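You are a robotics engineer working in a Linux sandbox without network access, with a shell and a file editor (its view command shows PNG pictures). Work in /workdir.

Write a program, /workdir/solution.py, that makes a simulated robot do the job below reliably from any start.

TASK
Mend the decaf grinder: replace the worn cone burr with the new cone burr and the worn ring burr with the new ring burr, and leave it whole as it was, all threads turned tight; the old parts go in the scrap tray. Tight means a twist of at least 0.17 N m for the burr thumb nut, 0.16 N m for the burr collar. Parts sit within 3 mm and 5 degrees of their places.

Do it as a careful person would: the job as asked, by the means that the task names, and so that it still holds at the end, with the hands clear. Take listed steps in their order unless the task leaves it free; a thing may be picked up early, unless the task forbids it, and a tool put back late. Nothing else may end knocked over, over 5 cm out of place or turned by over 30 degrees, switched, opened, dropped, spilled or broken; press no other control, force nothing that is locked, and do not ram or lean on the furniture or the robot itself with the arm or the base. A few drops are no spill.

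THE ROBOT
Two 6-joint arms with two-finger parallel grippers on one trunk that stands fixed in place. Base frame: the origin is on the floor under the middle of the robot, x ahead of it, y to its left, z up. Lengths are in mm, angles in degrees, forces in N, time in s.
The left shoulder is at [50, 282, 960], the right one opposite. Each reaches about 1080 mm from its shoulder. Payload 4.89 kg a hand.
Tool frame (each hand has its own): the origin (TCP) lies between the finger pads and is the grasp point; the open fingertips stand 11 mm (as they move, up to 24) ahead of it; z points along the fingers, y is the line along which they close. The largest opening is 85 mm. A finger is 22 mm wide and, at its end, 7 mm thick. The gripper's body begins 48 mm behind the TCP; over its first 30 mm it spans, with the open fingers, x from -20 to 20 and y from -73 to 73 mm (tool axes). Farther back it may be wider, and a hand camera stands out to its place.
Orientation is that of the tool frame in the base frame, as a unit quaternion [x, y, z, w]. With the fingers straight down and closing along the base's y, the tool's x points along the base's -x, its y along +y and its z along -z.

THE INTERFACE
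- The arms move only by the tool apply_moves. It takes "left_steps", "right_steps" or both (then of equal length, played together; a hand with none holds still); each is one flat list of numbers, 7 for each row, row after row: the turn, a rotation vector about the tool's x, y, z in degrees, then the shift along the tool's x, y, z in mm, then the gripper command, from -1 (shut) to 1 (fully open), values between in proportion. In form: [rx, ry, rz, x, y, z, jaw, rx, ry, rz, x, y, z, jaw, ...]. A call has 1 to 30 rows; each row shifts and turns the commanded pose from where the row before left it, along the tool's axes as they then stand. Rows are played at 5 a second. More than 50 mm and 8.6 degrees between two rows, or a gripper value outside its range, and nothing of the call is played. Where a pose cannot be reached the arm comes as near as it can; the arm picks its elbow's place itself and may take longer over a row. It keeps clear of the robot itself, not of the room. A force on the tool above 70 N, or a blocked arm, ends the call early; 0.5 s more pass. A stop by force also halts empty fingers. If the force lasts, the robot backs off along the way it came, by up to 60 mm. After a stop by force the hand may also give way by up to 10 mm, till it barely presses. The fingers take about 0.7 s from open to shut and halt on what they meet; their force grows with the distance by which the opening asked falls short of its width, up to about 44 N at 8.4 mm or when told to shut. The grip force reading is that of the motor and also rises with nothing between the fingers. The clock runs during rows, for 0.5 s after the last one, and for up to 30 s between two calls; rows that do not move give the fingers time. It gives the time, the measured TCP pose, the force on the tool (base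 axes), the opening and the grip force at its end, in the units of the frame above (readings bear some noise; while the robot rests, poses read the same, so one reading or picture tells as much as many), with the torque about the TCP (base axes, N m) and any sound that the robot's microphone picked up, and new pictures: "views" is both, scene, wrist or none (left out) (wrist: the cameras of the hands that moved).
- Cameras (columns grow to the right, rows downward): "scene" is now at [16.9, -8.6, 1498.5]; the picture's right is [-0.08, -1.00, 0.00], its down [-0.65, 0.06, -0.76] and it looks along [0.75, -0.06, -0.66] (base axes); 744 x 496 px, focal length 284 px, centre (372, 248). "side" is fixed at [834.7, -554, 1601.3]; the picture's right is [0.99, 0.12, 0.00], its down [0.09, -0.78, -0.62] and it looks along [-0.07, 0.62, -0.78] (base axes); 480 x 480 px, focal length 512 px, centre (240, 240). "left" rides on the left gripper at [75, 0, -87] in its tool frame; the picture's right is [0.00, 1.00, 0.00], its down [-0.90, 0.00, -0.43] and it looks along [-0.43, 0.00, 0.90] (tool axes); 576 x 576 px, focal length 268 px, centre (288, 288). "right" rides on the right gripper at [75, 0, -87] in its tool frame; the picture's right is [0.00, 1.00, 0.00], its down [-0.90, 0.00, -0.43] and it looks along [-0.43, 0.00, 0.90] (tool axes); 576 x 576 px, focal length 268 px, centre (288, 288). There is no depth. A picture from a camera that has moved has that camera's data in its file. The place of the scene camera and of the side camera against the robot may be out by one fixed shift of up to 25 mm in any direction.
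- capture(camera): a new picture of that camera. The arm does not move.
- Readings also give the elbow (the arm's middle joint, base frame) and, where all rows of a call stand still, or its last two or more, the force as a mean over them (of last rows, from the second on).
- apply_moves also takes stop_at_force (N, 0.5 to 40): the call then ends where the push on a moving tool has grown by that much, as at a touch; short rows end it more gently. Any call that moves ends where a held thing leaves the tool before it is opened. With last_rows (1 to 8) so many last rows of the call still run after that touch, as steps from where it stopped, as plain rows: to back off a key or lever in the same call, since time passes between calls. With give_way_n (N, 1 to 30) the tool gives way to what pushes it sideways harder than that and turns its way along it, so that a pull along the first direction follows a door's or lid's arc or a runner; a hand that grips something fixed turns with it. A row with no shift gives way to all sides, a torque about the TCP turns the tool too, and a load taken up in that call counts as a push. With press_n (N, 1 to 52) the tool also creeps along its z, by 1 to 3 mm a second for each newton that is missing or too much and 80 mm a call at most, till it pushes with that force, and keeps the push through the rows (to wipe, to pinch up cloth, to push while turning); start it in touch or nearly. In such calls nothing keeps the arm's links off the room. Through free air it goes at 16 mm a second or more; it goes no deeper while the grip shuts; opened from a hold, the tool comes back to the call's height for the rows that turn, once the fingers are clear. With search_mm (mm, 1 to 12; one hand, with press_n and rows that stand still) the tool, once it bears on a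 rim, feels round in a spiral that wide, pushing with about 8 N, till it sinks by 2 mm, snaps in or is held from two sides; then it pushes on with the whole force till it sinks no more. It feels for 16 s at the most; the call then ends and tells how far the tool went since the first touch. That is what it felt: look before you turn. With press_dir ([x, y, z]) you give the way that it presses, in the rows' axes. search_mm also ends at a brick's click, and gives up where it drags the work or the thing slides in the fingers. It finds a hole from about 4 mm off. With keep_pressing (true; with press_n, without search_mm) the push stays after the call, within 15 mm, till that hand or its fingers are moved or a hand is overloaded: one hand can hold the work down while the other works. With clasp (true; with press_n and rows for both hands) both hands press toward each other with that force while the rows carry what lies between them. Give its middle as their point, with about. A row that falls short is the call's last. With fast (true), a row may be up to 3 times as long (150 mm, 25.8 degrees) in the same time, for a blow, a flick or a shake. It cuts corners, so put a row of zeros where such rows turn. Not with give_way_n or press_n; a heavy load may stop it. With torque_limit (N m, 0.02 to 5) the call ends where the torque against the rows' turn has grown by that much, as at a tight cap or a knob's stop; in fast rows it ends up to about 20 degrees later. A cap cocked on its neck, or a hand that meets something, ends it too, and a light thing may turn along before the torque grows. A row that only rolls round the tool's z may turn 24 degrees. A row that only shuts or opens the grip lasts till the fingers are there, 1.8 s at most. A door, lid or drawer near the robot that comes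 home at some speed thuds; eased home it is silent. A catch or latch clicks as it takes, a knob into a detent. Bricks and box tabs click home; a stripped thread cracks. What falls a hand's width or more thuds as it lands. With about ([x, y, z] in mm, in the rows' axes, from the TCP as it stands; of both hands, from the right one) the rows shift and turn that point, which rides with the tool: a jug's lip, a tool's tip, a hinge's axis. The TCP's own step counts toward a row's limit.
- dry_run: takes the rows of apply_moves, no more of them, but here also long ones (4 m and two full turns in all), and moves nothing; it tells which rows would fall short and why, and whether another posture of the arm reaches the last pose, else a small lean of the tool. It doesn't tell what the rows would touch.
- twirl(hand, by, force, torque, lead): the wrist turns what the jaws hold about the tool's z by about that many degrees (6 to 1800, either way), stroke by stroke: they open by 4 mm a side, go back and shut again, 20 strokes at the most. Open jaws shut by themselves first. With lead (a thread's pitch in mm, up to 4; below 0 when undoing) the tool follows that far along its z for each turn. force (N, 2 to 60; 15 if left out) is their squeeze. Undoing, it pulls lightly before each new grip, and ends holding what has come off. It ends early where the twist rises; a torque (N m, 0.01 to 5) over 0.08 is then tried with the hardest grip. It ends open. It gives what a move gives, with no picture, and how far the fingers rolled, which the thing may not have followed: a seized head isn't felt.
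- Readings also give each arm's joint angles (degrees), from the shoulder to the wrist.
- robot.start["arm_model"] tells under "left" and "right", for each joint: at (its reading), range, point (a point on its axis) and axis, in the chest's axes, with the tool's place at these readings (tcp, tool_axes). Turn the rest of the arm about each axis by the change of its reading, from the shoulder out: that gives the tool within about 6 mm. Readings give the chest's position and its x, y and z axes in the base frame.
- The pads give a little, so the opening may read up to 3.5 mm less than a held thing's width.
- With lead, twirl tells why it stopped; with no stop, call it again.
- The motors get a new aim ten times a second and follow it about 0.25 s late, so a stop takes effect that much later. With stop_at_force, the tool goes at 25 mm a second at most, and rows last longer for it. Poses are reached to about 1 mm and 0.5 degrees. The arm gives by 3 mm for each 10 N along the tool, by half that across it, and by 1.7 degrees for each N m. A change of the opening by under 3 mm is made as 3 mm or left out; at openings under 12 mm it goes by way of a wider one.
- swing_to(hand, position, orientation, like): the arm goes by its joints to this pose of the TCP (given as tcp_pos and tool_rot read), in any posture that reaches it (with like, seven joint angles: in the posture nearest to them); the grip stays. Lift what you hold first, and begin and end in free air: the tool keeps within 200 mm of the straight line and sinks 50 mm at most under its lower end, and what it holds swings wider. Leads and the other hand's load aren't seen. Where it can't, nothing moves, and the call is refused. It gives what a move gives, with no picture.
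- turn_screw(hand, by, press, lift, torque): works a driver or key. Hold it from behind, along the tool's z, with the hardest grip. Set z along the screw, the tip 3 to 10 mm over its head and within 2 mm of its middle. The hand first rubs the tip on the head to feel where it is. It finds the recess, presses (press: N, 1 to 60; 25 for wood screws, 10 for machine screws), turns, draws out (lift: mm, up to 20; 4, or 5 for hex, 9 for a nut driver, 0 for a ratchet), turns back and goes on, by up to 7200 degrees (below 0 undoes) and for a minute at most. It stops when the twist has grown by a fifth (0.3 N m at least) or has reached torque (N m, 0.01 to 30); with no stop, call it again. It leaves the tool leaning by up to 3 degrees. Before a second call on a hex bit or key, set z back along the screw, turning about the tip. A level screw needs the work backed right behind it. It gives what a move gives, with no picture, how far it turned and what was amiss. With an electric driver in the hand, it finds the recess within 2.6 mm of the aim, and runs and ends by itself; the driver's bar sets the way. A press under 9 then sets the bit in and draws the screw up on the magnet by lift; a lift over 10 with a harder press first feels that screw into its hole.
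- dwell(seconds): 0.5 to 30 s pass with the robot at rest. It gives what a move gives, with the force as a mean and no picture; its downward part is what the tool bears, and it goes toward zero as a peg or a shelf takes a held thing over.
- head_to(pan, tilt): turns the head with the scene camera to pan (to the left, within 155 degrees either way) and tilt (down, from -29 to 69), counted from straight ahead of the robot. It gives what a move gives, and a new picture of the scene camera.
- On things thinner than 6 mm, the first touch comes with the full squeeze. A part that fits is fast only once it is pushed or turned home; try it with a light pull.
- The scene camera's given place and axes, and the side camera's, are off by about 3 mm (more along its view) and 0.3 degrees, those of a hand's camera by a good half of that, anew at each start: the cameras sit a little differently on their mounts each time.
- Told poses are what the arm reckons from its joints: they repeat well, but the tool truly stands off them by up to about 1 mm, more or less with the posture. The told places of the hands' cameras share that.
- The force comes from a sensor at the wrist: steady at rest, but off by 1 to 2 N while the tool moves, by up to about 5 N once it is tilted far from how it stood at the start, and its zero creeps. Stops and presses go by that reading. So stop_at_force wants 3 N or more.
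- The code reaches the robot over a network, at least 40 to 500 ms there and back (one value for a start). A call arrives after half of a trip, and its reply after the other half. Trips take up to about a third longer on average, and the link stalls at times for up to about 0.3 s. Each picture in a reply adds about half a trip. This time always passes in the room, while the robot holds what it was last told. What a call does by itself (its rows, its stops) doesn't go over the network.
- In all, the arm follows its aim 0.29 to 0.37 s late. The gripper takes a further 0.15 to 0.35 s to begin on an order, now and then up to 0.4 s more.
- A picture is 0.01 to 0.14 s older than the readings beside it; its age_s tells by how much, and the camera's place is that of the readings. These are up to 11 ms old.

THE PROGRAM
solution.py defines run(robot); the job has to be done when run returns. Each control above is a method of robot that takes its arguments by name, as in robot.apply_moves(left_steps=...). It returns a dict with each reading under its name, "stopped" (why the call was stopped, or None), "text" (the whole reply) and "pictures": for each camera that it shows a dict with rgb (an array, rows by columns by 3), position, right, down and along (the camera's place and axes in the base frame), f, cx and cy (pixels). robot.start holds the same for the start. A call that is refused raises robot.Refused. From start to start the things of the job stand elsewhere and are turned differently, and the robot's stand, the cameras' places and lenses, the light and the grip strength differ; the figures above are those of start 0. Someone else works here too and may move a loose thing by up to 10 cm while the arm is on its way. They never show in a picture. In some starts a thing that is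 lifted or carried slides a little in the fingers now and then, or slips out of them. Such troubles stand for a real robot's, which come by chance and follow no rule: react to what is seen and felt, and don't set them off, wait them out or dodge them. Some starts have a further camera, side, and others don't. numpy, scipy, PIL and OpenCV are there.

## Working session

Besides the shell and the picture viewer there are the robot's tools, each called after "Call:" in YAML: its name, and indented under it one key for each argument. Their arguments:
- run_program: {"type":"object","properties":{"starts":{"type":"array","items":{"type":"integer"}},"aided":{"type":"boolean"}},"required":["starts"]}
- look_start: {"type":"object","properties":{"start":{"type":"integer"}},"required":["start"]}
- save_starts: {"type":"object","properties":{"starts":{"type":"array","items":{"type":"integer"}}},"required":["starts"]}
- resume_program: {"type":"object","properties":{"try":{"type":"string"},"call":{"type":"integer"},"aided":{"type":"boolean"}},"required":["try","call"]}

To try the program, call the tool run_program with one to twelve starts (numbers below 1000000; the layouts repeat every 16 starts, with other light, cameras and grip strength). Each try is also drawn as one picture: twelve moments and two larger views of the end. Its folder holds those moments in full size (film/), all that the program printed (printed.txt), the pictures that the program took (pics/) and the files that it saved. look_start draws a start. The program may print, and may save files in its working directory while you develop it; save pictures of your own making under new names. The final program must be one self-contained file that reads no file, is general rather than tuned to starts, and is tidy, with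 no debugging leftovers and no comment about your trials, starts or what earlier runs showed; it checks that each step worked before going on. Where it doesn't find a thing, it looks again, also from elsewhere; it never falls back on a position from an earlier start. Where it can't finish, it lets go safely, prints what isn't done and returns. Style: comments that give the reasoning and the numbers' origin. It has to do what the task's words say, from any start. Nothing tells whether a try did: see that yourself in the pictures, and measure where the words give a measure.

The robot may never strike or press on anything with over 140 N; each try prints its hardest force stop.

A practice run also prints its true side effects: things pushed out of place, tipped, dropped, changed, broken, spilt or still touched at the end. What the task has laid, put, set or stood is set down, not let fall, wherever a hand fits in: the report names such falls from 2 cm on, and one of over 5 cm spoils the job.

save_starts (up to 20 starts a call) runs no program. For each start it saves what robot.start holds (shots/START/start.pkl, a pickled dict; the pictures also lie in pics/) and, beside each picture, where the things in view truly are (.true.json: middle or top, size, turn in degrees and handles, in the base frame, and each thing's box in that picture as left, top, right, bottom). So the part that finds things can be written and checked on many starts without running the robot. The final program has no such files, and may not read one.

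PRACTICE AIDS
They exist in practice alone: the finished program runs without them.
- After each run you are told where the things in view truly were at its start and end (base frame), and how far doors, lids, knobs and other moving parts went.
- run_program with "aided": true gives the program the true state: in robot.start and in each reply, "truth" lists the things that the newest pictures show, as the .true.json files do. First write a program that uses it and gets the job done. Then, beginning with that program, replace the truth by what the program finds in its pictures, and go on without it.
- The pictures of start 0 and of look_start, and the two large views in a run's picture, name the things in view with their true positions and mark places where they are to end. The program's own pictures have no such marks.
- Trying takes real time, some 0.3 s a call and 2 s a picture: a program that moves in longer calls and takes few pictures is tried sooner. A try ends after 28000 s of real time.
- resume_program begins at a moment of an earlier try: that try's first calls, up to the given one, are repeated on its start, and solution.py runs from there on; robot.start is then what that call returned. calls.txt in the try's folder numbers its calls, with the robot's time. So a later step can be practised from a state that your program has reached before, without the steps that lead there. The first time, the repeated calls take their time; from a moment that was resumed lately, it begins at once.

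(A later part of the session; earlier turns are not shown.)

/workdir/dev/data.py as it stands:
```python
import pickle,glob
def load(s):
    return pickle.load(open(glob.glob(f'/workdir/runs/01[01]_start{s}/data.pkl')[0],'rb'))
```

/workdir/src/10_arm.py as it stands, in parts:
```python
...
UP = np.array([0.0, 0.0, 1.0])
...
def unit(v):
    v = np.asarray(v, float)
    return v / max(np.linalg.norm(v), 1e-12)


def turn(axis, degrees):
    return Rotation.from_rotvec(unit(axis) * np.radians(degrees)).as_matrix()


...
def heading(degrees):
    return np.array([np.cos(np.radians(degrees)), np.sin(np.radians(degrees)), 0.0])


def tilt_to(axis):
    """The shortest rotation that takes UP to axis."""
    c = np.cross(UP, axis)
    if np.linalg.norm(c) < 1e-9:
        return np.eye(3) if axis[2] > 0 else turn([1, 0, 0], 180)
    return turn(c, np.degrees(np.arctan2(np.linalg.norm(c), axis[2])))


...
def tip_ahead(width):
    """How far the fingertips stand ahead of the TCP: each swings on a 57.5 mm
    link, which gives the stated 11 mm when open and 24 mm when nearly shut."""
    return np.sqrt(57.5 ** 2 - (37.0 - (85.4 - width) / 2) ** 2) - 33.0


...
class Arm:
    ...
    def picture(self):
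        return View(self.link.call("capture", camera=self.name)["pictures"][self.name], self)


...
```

View /tmp/a.png

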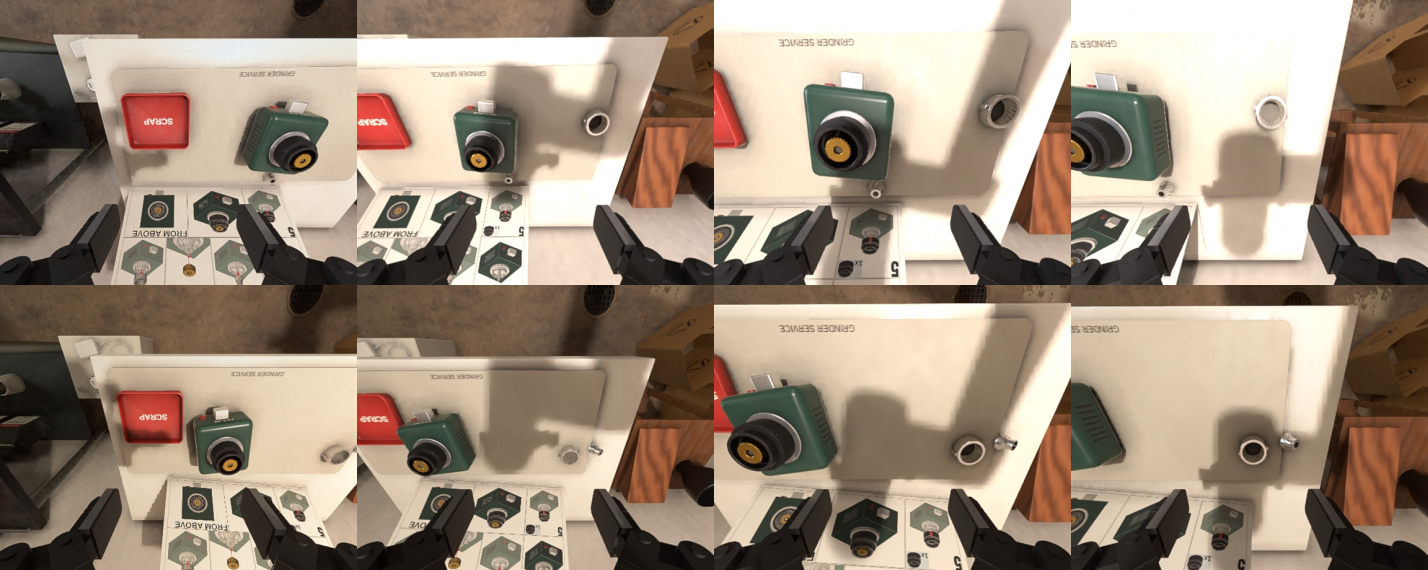

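View /tmp/b.png

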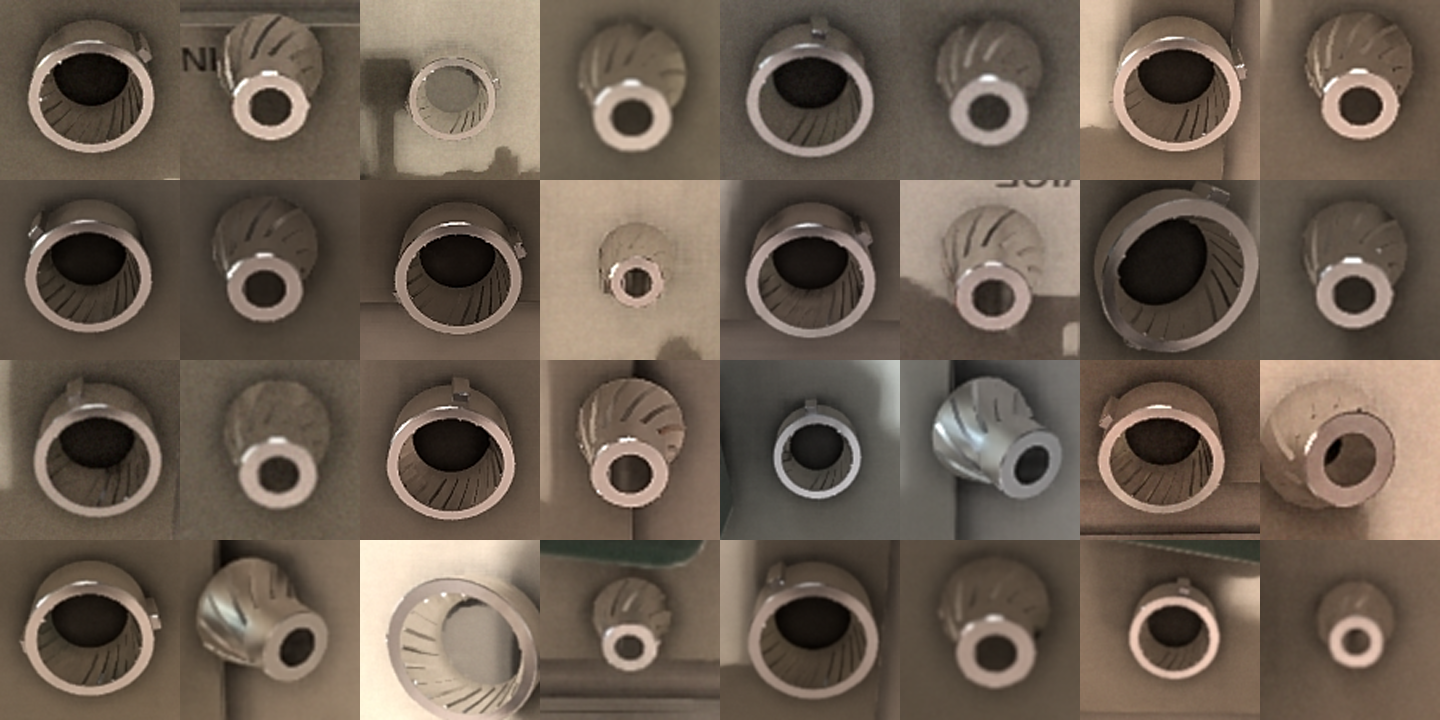

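```bash
cd /workdir; cat > src/20_vision.py <<'E'

# ---------------------------------------------------------------- seeing

class HandCamera:
    """What is known of the error in a hand camera's told pose: a shift (mm) and
    a turn (degrees) in the tool's axes, and how sure each is."""

    def __init__(self):
        self.error = np.zeros(6)
        self.sureness = np.diag([1 / 1.5] * 3 + [1 / 0.17] * 3) ** 2    # as the robot's notes state


def sample(image, uv):
    """Bilinear reading of an image at points of any array shape."""
    flat = np.nan_to_num(uv).reshape(-1, 2).astype(np.float32)
    n = len(flat)
    rows = -(-n // 1024)
    flat = np.resize(flat, (rows, 1024, 2))
    got = cv2.remap(image, flat[..., 0], flat[..., 1], cv2.INTER_LINEAR, borderMode=cv2.BORDER_CONSTANT)
    return got.reshape(rows * 1024, -1)[:n].reshape(uv.shape[:-1] + image.shape[2:])


class View:
    """A hand camera's picture, with its edges worked out."""

    def __init__(self, picture, camera, tcp, tool, width):
        self.camera, self.tcp, self.tool = camera, tcp, tool
        self.told = np.array(picture["position"], float)
        self.axes = np.array([picture[k] for k in ("right", "down", "along")], float)
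        self.f = picture["f"]
        self.middle = np.array([picture["cx"], picture["cy"]]) - 0.5
        self.rgb = np.asarray(picture["rgb"], np.float32)
        smooth = cv2.GaussianBlur(self.rgb, (0, 0), 0.8)
        self.slope = np.dstack([cv2.Sobel(smooth, cv2.CV_32F, *d, scale=1 / 8) for d in ((1, 0), (0, 1))])
        # Slopes count against the local brightness, so that an edge weighs the same in shadow.
        self.light = cv2.GaussianBlur(self.rgb.mean(2), (0, 0), 2.0) + 15
        gx, gy = (self.slope[..., i:i + 3] / self.light[..., None] for i in (0, 3))
        xx, yy, xy = (gx * gx).mean(2), (gy * gy).mean(2), (gx * gy).mean(2)
        self.free = self.unmasked(width)
        # Edge direction as a doubled angle: 1 along a clear edge, 0 on average in grain or clutter.
        self.grain = np.dstack([xx - yy, 2 * xy]) * (self.free / (xx + yy + 0.015 ** 2))[..., None]

    def pose(self, error=None):
        error = self.camera.error if error is None else error
        twist = Rotation.from_rotvec(self.tool @ np.radians(error[3:])).as_matrix()
        return self.told + self.tool @ error[:3], self.axes @ twist.T

    eye = property(lambda self: self.pose()[0])

    def project(self, points, error=None):
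        eye, axes = self.pose(error)
        d = (points - eye) @ axes.T
        return self.middle + self.f * d[..., :2] / np.maximum(d[..., 2:], 1.0)

    def on_level(self, uv, z):
        """Where the rays through these pixels meet the level z."""
        eye, axes = self.pose()
        uv = np.asarray(uv, float)
        ray = np.concatenate([(uv - self.middle) / self.f, np.ones(uv.shape[:-1] + (1,))], -1) @ axes
        return eye + ray * (z - eye[2]) / np.minimum(ray[..., 2:], -1e-3)

    def unmasked(self, width):
        """1 where the hand's own fingers and body are not in the way."""
        free = np.ones(self.rgb.shape[:2], np.float32)
        free[:2], free[-2:], free[:, :2], free[:, -2:] = 0, 0, 0, 0
        for corners in hand_blocks(width)[:-2]:
            uv = self.project(self.tcp + corners @ self.tool.T)
            cv2.fillConvexPoly(free, cv2.convexHull(np.round(uv).astype(np.int32)), 0)
        return cv2.erode(free, np.ones((5, 5), np.uint8))

    def normals(self, points, tangents):
        uv = self.project(points)
        along = self.project(points + 0.1 * tangents) - uv
        along /= np.maximum(np.linalg.norm(along, axis=-1, keepdims=True), 1e-9)
        return uv, np.stack([-along[..., 1], along[..., 0]], -1)

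    def agreement(self, points, tangents, shifts):
        """For each shift of an outline: how well the picture's edges run along it
        (sum over its points), and how many of its points can be seen."""
        _, n = self.normals(points, tangents)
        doubled = np.stack([n[:, 0] ** 2 - n[:, 1] ** 2, 2 * n[:, 0] * n[:, 1]], -1).astype(np.float32)
        uv = self.project(points + shifts[:, None])
        return (sample(self.grain, uv) * doubled).sum((1, 2)), sample(self.free, uv).sum(1)

    def nearest_edges(self, points, tangents, reach):
        """For each point of an outline: the edge across it within reach pixels,
        the edge's normal, and a weight that is 0 where there is none."""
        uv, n = self.normals(points, tangents)
        steps = np.arange(-reach - 0.5, reach + 0.75, 0.5)
        line = uv[:, None] + steps[:, None] * n[:, None]
        gx, gy = sample(self.slope[..., :3].copy(), line), sample(self.slope[..., 3:].copy(), line)
        nx, ny = n[:, 0, None, None], n[:, 1, None, None]
        across = np.sqrt(((gx * nx + gy * ny) ** 2).mean(2))
        along = np.sqrt(((gx * ny - gy * nx) ** 2).mean(2))
        a, b, c = across[:, :-2], across[:, 1:-1], across[:, 2:]
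        peak = (b >= a) & (b > c) & (b > 1.7 * along[:, 1:-1])
        merit = np.where(peak, np.sqrt(b), 0) * np.exp(-(steps[1:-1] / reach) ** 2)
        i, k = np.arange(len(uv)), merit.argmax(1)
        a, b, c = a[i, k], b[i, k], c[i, k]
        offset = steps[k + 1] + 0.25 * np.clip((a - c) / np.minimum(a - 2 * b + c, -1e-6), -1, 1)
        contrast = (b / (sample(self.light, uv) + 1)) ** 2
        weight = (merit[i, k] > 0) * contrast / (contrast + 0.025 ** 2) * (sample(self.free, uv) > 0.99)
        return uv + offset[:, None] * n, n, weight


def block(x, y, z):
    return np.array([[a, b, c] for a in x for b in y for c in z], float)


def hand_blocks(width):
    """The hand as boxes in the tool's axes: pads, finger links, knuckles, body,
    and last the wrist and the camera."""
    tip, half = tip_ahead(width), width / 2
    blocks = []
    for s in (-1, 1):
        blocks += [block((-11, 11), (s * half, s * (half + 7)), (tip, tip - 38)),
                   block((-8, 8), (s * (half + 7), s * (half + 14)), (tip - 6, tip - 38)),
                   block((-20, 20), (s * (half + 4), s * (half + 31)), (tip - 34, -48))]
    return blocks + [block((-20, 20), (-half - 31, half + 31), (-48, -78)),
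                     block((-38, 38), (-38, 38), (-62, -78)),
                     block((-42, 42), (-42, 42), (-78, -300)),
                     block((42, 103), (-24, 24), (-74, -125))]


def circle(radius, z, count=48):
    a = np.arange(count) * 2 * np.pi / count
    return (np.stack([radius * np.cos(a), radius * np.sin(a), np.full(count, z)], -1),
            np.stack([-np.sin(a), np.cos(a), np.zeros(count)], -1))


def line(a, b, count):
    a, b = np.array(a, float), np.array(b, float)
    return a + (b - a) * ((np.arange(count) + 0.5) / count)[:, None], np.tile(unit(b - a), (count, 1))


def joined(pieces):
    return np.concatenate([p for p, _ in pieces]), np.concatenate([t for _, t in pieces])


class Shape:
    """A turned part. Its profile is (radius, height) from its foot up; bores are
    the radii of the hole at its foot and its top."""

    def __init__(self, profile, bores):
        self.profile, self.bores = np.array(profile, float), bores
        self.radius, self.height = self.profile[:, 0].max(), self.profile[-1, 1]

    def inside(self, points, margin=0.0):
        r, z = np.hypot(points[..., 0], points[..., 1]), points[..., 2]
        return ((z > -margin) & (z < self.height + margin)
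                & (r < np.interp(z, self.profile[:, 1], self.profile[:, 0]) + margin))

    def outline(self, eye, rim_only=False):
        """The edges seen from eye, both in the part's own axes: rims and flanks."""
        pieces = [circle(self.profile[-1, 0], self.height), circle(self.bores[1], self.height, 36)]
        if not rim_only:
            pieces += [circle(*self.profile[0], 36), circle(self.bores[0], 0.0, 24)]
            far, toward = np.hypot(*eye[:2]), np.degrees(np.arctan2(eye[1], eye[0]))
            for (r0, z0), (r1, z1) in zip(self.profile, self.profile[1:]):
                if z1 - z0 < 1:
                    pieces.append(circle(r0, z0, 36))
                    continue
                cosine = (r0 + (r1 - r0) * (eye[2] - z0) / (z1 - z0)) / max(far, 1e-6)
                for s in (-1, 1) if abs(cosine) < 1 else ():
                    out = heading(toward + s * np.degrees(np.arccos(cosine)))
                    pieces.append(line(r0 * out + z0 * UP, r1 * out + z1 * UP, int((z1 - z0) / 3) + 1))
        points, tangents = joined(pieces)
        rays = (eye - points) / np.linalg.norm(eye - points, axis=1, keepdims=True)
        hidden = self.inside(points[:, None] + np.arange(1.0, 40.0, 1.5)[:, None] * rays[:, None], -0.3).any(1)
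        return points[~hidden], tangents[~hidden]


def fit(outline, foot, R, views, loose=(5, 5, 1, 1, 1, 0), reaches=(4, 3, 2, 2, 1.5), learn=False):
    """Moves a thing till its outline lies on the edges in the views.

    foot and R are its pose; loose says how far that may be out: along and about
    the base axes, in mm and degrees. With learn, the camera's error is fitted
    too and kept. Returns the pose and the share of the outline that is met."""
    camera = views[0].camera
    prior = np.zeros((12, 12))
    prior[:6, :6] = np.diag(1 / np.maximum(loose, 1e-3) ** 2)
    prior[6:, 6:] = camera.sureness if learn else np.eye(6) * 1e6
    x, known = np.zeros(12), camera.error.copy()

    def posed(x):
        return foot + x[:3], Rotation.from_rotvec(np.radians(x[3:6])).as_matrix() @ R

    for reach in reaches:
        normal, pull, met, seen = prior.copy(), -prior @ x, 0.0, 0.0
        p, Q = posed(x)
        for view in views:
            own, tangents = outline(Q.T @ (view.eye - p))
            if not len(own):
                continue
            edge, n, weight = view.nearest_edges(p + own @ Q.T, tangents @ Q.T, reach)

            def misses(x):
                p, Q = posed(x)
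                error = known + x[6:] if view.camera is camera else None
                return ((edge - view.project(p + own @ Q.T, error)) * n).sum(1)

            miss = misses(x)
            J = np.stack([(miss - misses(x + 0.01 * e)) / 0.01 for e in np.eye(12)[:12 if learn else 6]], 1)
            J = np.pad(J, ((0, 0), (0, 12 - J.shape[1])))
            met += (weight * (np.abs(miss) < 1.0)).sum()
            seen += sample(view.free, edge).sum()
            weight = weight / (1 + (2.5 * miss / reach) ** 2)
            normal += J.T @ (J * weight[:, None])
            pull += J.T @ (weight * miss)
        x += np.linalg.solve(normal, pull)
        if learn:
            camera.error = known + x[6:]
    if learn:
        camera.sureness = np.linalg.inv(np.linalg.inv(normal)[6:, 6:])
    return (*posed(x), met / max(seen, 20.0))
E
sed -i 's/return View(self.link.call("capture", camera=self.name)\["pictures"\]\[self.name\], self)/picture = self.link.call("capture", camera=self.name)["pictures"][self.name]\n        return View(picture, self.camera, self.pos, self.rot, self.width)/' src/10_arm.py
cat > dev/lib.py <<'E'
import sys,glob,pickle
sys.path.insert(0,'/workdir/dev')
import numpy as np, cv2
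from scipy.spatial.transform import Rotation
from scipy import ndimage
from data import load
for f in sorted(glob.glob('/workdir/src/[1-8]*.py')): exec(compile(open(f).read(),f,'exec'))
def mk(p,cam): return View(p,cam,p['tcp'],p['R'],p.get('width',85))
def views(s):
    V,T=load(s); cams={h:HandCamera() for h in ('left','right')}
    return {k:mk(p,cams[p['hand']]) for k,p in V.items()},T
def overlay(v,pts,centre,r=50,sc=5,gamma=0.7):
    u,w=np.round(v.project(np.array(centre,float))).astype(int)
    im=cv2.copyMakeBorder(v.rgb,300,300,300,300,cv2.BORDER_CONSTANT)[w+300-r:w+300+r,u+300-r:u+300+r]
    im=np.clip(255*(im/max(np.percentile(im,99.5),1))**gamma,0,255).astype(np.uint8)
    im=cv2.resize(im,None,fx=sc,fy=sc,interpolation=cv2.INTER_CUBIC)
    if pts is not None and len(pts):
        for q in (v.project(pts)-[u-r,w-r]+0.5)*sc-0.5: cv2.circle(im,(int(round(q[0])),int(round(q[1]))),1,(0,255,0),-1)
    return im
def sheet(ims,cols,out='/tmp/a.png'):
    H=max(i.shape[0] for i in ims);W=max(i.shape[1] for i in ims)
    ims=[cv2.copyMakeBorder(i,0,H-i.shape[0],0,W-i.shape[1],cv2.BORDER_CONSTANT) for i in ims]
    while len(ims)%cols: ims.append(ims[0]*0)
    cv2.imwrite(out,np.vstack([np.hstack(ims[i:i+cols]) for i in range(0,len(ims),cols)])[...,::-1])
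def world(o,foot,R,v):
    p,t=o(R.T@(v.eye-foot)); return foot+p@R.T
np.set_printoptions(precision=2,suppress=True,linewidth=160)
E
cat > dev/t1.py <<'E'
from lib import *
NUT=Shape([(12.4,0),(12.4,15)],(4,4))
for s in range(16):
    V,T=views(s); G=np.array(T['burr thumb nut']['centre']); foot=np.array([G[0],G[1],874.])
    vs=[V[f'g{i}'] for i in range(4)]
    o=lambda e:NUT.outline(e,True)
    p,R,q=fit(o,foot,np.eye(3),vs,(5,5,3,0,0,0),(7,6,4,3,2,2,1.5,1.5),learn=True)
    each=[fit(o,p,np.eye(3),[v],(5,5,0,0,0,0))[0][:2]-p[:2] for v in vs]
    print(s,p-foot,round(q,2),vs[0].camera.error,np.abs(each).max().round(2))
    if s==0:
        ims=[overlay(v,world(o,p,R,v),p+[0,0,5],90,3) for v in vs[1:3]]
        im=V['lo100'].rgb.copy(); im[V['lo100'].free==0,1]+=70; ims.append(im[36:,18:-18].clip(0,255).astype(np.uint8)); sheet(ims,3)
E
cd dev; time python3 t1.py
```

```text
0 [-0.99  0.62  2.54] 0.86 [-1.79  0.91  0.57  0.04  0.09 -0.01] 0.28
1 [ 1.58 -0.22  1.32] 0.87 [-1.73 -0.85  0.36 -0.02  0.    0.01] 0.17
2 [-0.92 -0.71  4.06] 0.87 [-2.95 -1.11  0.89 -0.02  0.09  0.02] 0.39
3 [0.22 0.98 2.56] 0.84 [-1.   -0.36  0.69  0.01  0.09  0.01] 0.17
4 [-0.42 -0.18  1.53] 0.85 [-2.09  0.44  0.4   0.02  0.06 -0.  ] 0.21
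5 [-0.14  0.13 -0.45] 0.92 [-1.79 -1.36  0.19  0.04  0.11  0.03] 0.34
6 [0.91 0.44 1.56] 0.88 [-2.07 -0.29  0.27  0.01  0.01  0.  ] 0.23
7 [-0.91 -0.27  0.84] 0.88 [-3.14  0.82  0.14  0.    0.07 -0.02] 0.28
8 [-1.   -0.06  4.74] 0.9 [-2.71  1.76  1.24 -0.06  0.06 -0.03] 0.15
9 [ 1.93 -0.06  1.79] 0.88 [-1.85 -0.38  0.55  0.07  0.09  0.01] 0.31
10 [ 0.4  -0.79  0.27] 0.87 [-0.34  1.14 -0.07 -0.01  0.08 -0.02] 0.22
11 [-0.99  0.1   3.61] 0.85 [-3.4  -1.45  0.98 -0.04 -0.05  0.02] 0.21
12 [0.29 0.78 5.3 ] 0.87 [-4.67 -1.8   1.31  0.02 -0.03  0.03] 0.06
13 [-0.43  0.38  3.25] 0.96 [-2.98  0.29  0.91 -0.04  0.07  0.  ] 0.21
14 [-0.25 -0.95  0.82] 0.91 [-1.56  0.32  0.25 -0.    0.07 -0.01] 0.16
15 [-0.34  0.27  1.38] 0.91 [-3.17 -0.89  0.54  0.02  0.11  0.02] 0.45
real	0m13.057s
user	0m12.361s
sys	0m0.783s
```

View /tmp/a.png

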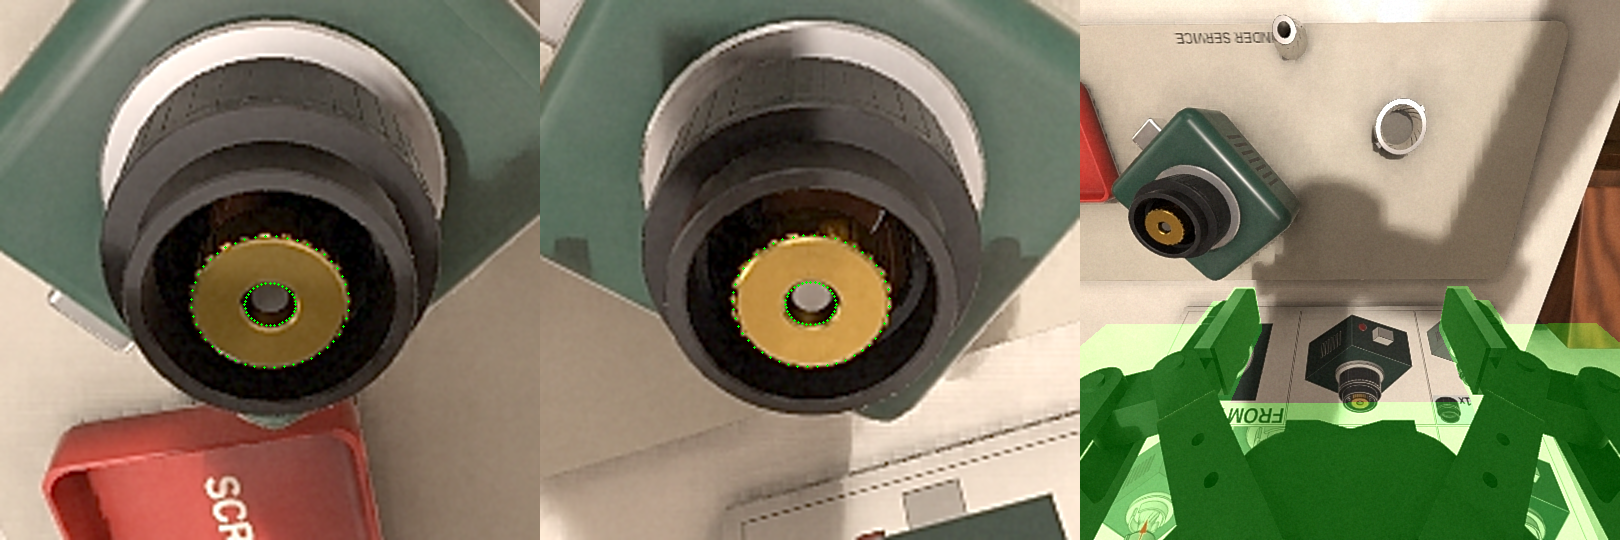

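```bash
cd /workdir/dev; cat > t2.py <<'E'
from lib import *
def polar(v,c,rmax,z):
    r=np.arange(0,rmax,0.1); a0=np.degrees(np.arctan2(*(v.eye-c)[1::-1]))
    a=np.radians(a0+np.arange(-90,270,1.0))
    P=np.stack([c[0]+r[:,None]*np.cos(a),c[1]+r[:,None]*np.sin(a),np.full((len(r),len(a)),z)],-1)
    im=sample(v.rgb,v.project(P)); im=np.clip(255*(im/np.percentile(im,99.5))**0.6,0,255).astype(np.uint8)
    for k in range(0,int(rmax)+1):
        im[min(k*10,len(r)-1),:(16 if k%5==0 else 6)]=(0,255,0); im[min(k*10,len(r)-1),178:182]=(0,255,0)
    return im
ims=[]
for s in (0,10,13):
    V,T=views(s); G=np.array(T['burr thumb nut']['centre']); foot=np.array([G[0],G[1],874.])
    v=V['g2']
    p,R,q=fit(lambda e:joined([circle(12.6,15),circle(4.6,15)]),foot,np.eye(3),[v],(5,5,0,0,0,0),(7,6,4,3,2,2,1.5,1.5))
    ims.append(polar(v,p,32,889))
for n,r,H,tag in (('ring',(22.6,19.5),24,'ring0'),('cone',(9,5.3),26,'cone0')):
  for s in (0,9,3):
    V,T=views(s); G=np.array(T[f'new {n} burr']['centre']); foot=np.array([G[0],G[1],772.]); v=V[tag]
    p,R,q=fit(lambda e:joined([circle(r[0],H),circle(r[1],H)]),foot,np.eye(3),[v],(5,5,0,0,0,0),(7,6,4,3,2,2,1.5,1.5))
    ims.append(polar(v,p,r[0]+5,772+H))
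cv2.imwrite('/tmp/a.png',np.vstack([np.hstack(ims[i*3:i*3+3]) for i in range(3)])[...,::-1])
E
python3 t2.py
```

```text
(no output)
```

View /tmp/a.png

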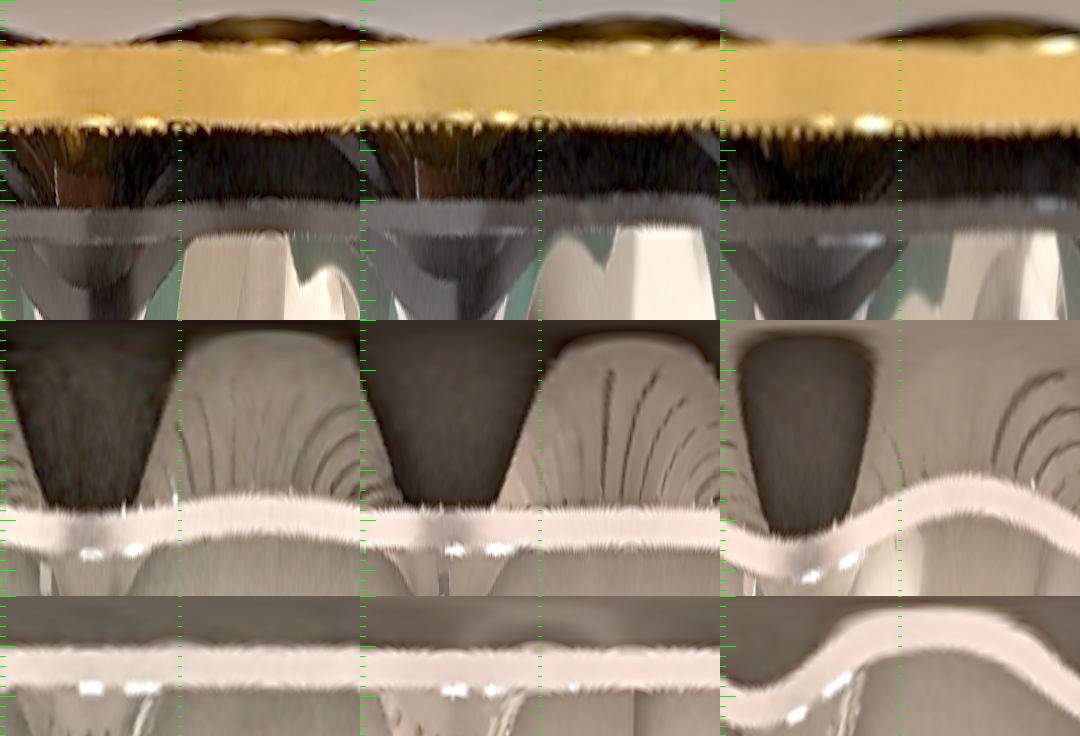

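```bash
cd /workdir; python3 - <<'E'
s=open('src/20_vision.py').read()
s=s.replace("""        for corners in hand_blocks(width)[:-2]:
            uv""","""        for corners in hand_blocks(width)[:6] + [block((-33, 33), (-30, 30), (-64, -65))]:
            uv""")
s=s.replace("block((-20, 20), (s * (half + 4), s * (half + 31)), (tip - 34, -48))]","block((-19, 19), (s * (half + 4), s * (half + 31)), (tip - 37, -48))]")
s=s.replace("""

def fit(""",'''

def grid(half, step):
    """Level shifts on a square or oblong grid, as an array of rows by columns."""
    x, y = (np.arange(-int(h / step), int(h / step) + 1) * step for h in np.broadcast_to(half, 2))
    return np.stack([*np.meshgrid(x, y, indexing="ij"), np.zeros((len(x), len(y)))], -1)


def scan(outline, foot, R, views, shifts, slack=0):
    """The mean agreement of an outline with the views at each shift of a grid.
    Each view may be out by slack cells."""
    total, count = 0.0, 0.0
    for view in views:
        own, tangents = outline(R.T @ (view.eye - foot))
        if len(own):
            got, seen = (a.reshape(shifts.shape[:2]) for a in
                         view.agreement(foot + own @ R.T, tangents @ R.T, shifts.reshape(-1, 3)))
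            total = total + ndimage.maximum_filter(got / len(own), 2 * slack + 1)
            count = count + seen / len(own)
    return total / np.maximum(count, 0.8) + np.zeros(shifts.shape[:2])


def best_shift(outline, foot, R, views, half, step):
    shifts = grid(half, step)
    score = scan(outline, foot, R, views, shifts)
    at = np.unravel_index(score.argmax(), score.shape)
    return foot + shifts[at], float(score[at])


def fit(''')
s+='''

def calibrate(outline, foot, views):
    """Learns a camera's error from views of one upright thing with the wrist
    rolled differently: the error turns with the hand, the thing does not."""
    camera, level = views[0].camera, np.eye(3)
    seems = np.concatenate([best_shift(outline, foot, level, [v], 12, 0.4)[0][:2] for v in views])
    both = np.vstack([np.hstack([np.eye(2), -v.tool[:2, :2]]) for v in views])
    x = np.linalg.lstsq(both, seems, rcond=None)[0]
    camera.error[:2] += x[2:]
    foot, _, met = fit(outline, np.array([*x[:2], foot[2]]), level, views, (5, 5, 0.2, 0, 0, 0),
                       (3, 2, 2, 1.5, 1.5), learn=True)
    return foot, met
'''
open('src/20_vision.py','w').write(s)
E
cd dev; cat > t3.py <<'E'
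from lib import *
NUT=Shape([(12.6,0),(12.6,15)],(4.3,4.3))
E=[];out={}
for s in range(16):
    V,T=views(s); G=np.array(T['burr thumb nut']['centre']); foot=np.array([G[0],G[1],874.])
    vs=[V[f'g{i}'] for i in range(4)]
    o=lambda e:NUT.outline(e,True)
    p,q=calibrate(o,foot,vs)
    each=[fit(o,p,np.eye(3),[v],(5,5,0,0,0,0))[0][:2]-p[:2] for v in vs]
    print(s,p-foot,round(q,2),vs[0].camera.error,np.abs(each).max().round(2)); E.append(np.r_[p-foot,vs[0].camera.error]); out[s]=(p,vs[0].camera.error)
print(np.mean(E,0),np.std(E,0)); pickle.dump(out,open('/tmp/cal.pkl','wb'))
E
python3 t3.py
```

```text
0 [-1.07  0.65  0.02] 0.94 [-0.54  0.93  1.22  0.06  0.09 -0.  ] 0.14
1 [ 1.54 -0.21  0.  ] 0.95 [-0.53 -0.95  0.07 -0.05 -0.05  0.01] 0.2
2 [-0.96 -0.77  0.05] 0.92 [-1.56 -1.27  2.8  -0.07  0.1   0.01] 0.31
3 [0.14 0.99 0.03] 0.94 [ 0.41 -0.38  1.49  0.    0.02 -0.  ] 0.14
4 [-0.46 -0.2   0.  ] 0.92 [-0.86  0.44  0.24  0.01  0.02  0.  ] 0.21
5 [-0.14  0.1  -0.04] 0.97 [-0.69 -1.5  -1.87  0.01  0.1   0.01] 0.21
6 [0.89 0.42 0.01] 0.93 [-0.98 -0.29  0.14  0.01  0.01  0.  ] 0.15
7 [-0.96 -0.27 -0.01] 0.94 [-2.12  0.86 -0.59  0.01  0.08 -0.01] 0.14
8 [-1.06 -0.07  0.07] 0.94 [-1.29  1.85  4.   -0.04  0.01  0.01] 0.12
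9 [ 1.9  -0.06  0.01] 0.93 [-0.63 -0.46  0.55  0.04  0.07  0.  ] 0.11
10 [ 0.34 -0.81 -0.02] 0.94 [ 0.89  1.18 -1.47  0.01  0.06 -0.  ] 0.16
11 [-1.01  0.11  0.05] 0.93 [-2.09 -1.61  2.72 -0.08 -0.08  0.  ] 0.24
12 [0.27 0.77 0.08] 0.93 [-3.35 -1.99  4.54 -0.05 -0.03  0.  ] 0.16
13 [-0.46  0.39  0.04] 0.97 [-1.6   0.27  2.24 -0.06  0.03  0.01] 0.09
14 [-0.3  -0.96 -0.01] 0.97 [-0.35  0.3  -0.62 -0.01  0.04  0.  ] 0.12
15 [-0.36  0.23 -0.  ] 0.93 [-2.04 -0.97  0.17  0.    0.13 -0.  ] 0.3
[-0.11  0.02  0.02 -1.08 -0.23  0.98 -0.01  0.04  0.  ] [0.89 0.54 0.03 1.01 1.08 1.8  0.04 0.06 0.  ]
```

```bash
cd /workdir/dev; cat > t4.py <<'E'
from lib import *
I=np.eye(3)
CONE=Shape([(14,0),(14,3),(9.1,19),(9.1,26)],(5.1,5.0))
RING=Shape([(22.9,0),(22.9,24)],(16.5,18.8))
COLLAR=Shape([(30,0),(30,26),(23.5,28),(23.5,38)],(27,20.2))
ims=[]
def near(sh,foot,R,v,loose=(5,5,3,0,0,0)):
    o=lambda e:sh.outline(e,True)
    p,_=best_shift(o,foot,R,[v],10,0.4); return fit(o,p,R,[v],loose,(2,2,1.5))[:2]
V,T=views(9); v=V['cone1']; c=np.array(T['new cone burr']['centre']); p,R=near(CONE,c-[0,0,13],I,v); ims.append(overlay(v,world(CONE.outline,p,R,v),c,36,5))
V,T=views(10)
for tag in ('cone0','cone1'):
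    v=V[tag]; c=np.array(T['new cone burr']['centre']); R=tilt_to([0,np.sin(.56),np.cos(.56)]); p,R=near(CONE,c-13*R[:,2],R,v,(5,5,1,3,3,0)); ims.append(overlay(v,world(CONE.outline,p,R,v),c,36,5))
cam=HandCamera(); cam.error=pickle.load(open('/tmp/cal.pkl','rb'))[0][1]
v=mk(pickle.load(open('../runs/006_start0/s2.pkl','rb')),cam); p=np.array([843.9,-62.3,848]); ims.append(overlay(v,world(CONE.outline,p,I,v),p+[0,0,13],36,5))
def tabs(top=18,half=3.2,out=26):
    P=[]
    for s in (-1,1):
        for y in (-half,half): P+=[line([s*23,y,top],[s*out,y,top],3),line([s*out,y,0],[s*out,y,top],8)]
        P+=[line([s*out,-half,top],[s*out,half,top],4),line([s*out,-half,0],[s*out,half,0],4)]
    return joined(P)[0]
for s,tag in ((9,'ring0'),(3,'ring0'),(3,'ring2')):
    V,T=views(s); v=V[tag]; c=np.array(T['new ring burr']['centre']); p,R=near(RING,c-[0,0,12],I,v)
    Y=turn(UP,T['new ring burr']['yaw']); ims.append(overlay(v,np.vstack([world(RING.outline,p,R,v),p+tabs()@Y.T]),c,60,3))
v=mk(pickle.load(open('../runs/004_start0/g4.pkl','rb')),cam); p=np.array([843.9,-62.3,848]); ims.append(overlay(v,np.vstack([world(RING.outline,p,I,v),p+tabs()@turn(UP,-52).T]),p+[0,0,12],60,3))
v=mk(pickle.load(open('../runs/009_start0/k1.pkl','rb')),cam); p,R=near(COLLAR,np.array([735,185,772.]),I,v); ims.append(overlay(v,world(COLLAR.outline,p,I,v),p+[0,0,19],90,2))
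v=mk(pickle.load(open('../runs/009_start0/k3.pkl','rb')),cam); p,R=near(COLLAR,v.tcp-[0,0,29],I,v); ims.append(overlay(v,world(COLLAR.outline,p,I,v),p+[0,0,19],90,2))
v=mk(pickle.load(open('../runs/008_start0/r3.pkl','rb')),cam); ims.append(overlay(v,None,v.tcp-[0,0,20],90,2))
v=mk(pickle.load(open('../runs/007_start0/c4.pkl','rb')),cam); ims.append(overlay(v,None,v.tcp-[0,0,30],60,3))
sheet(ims,4)
E
python3 t4.py
```

```text
(no output)
```

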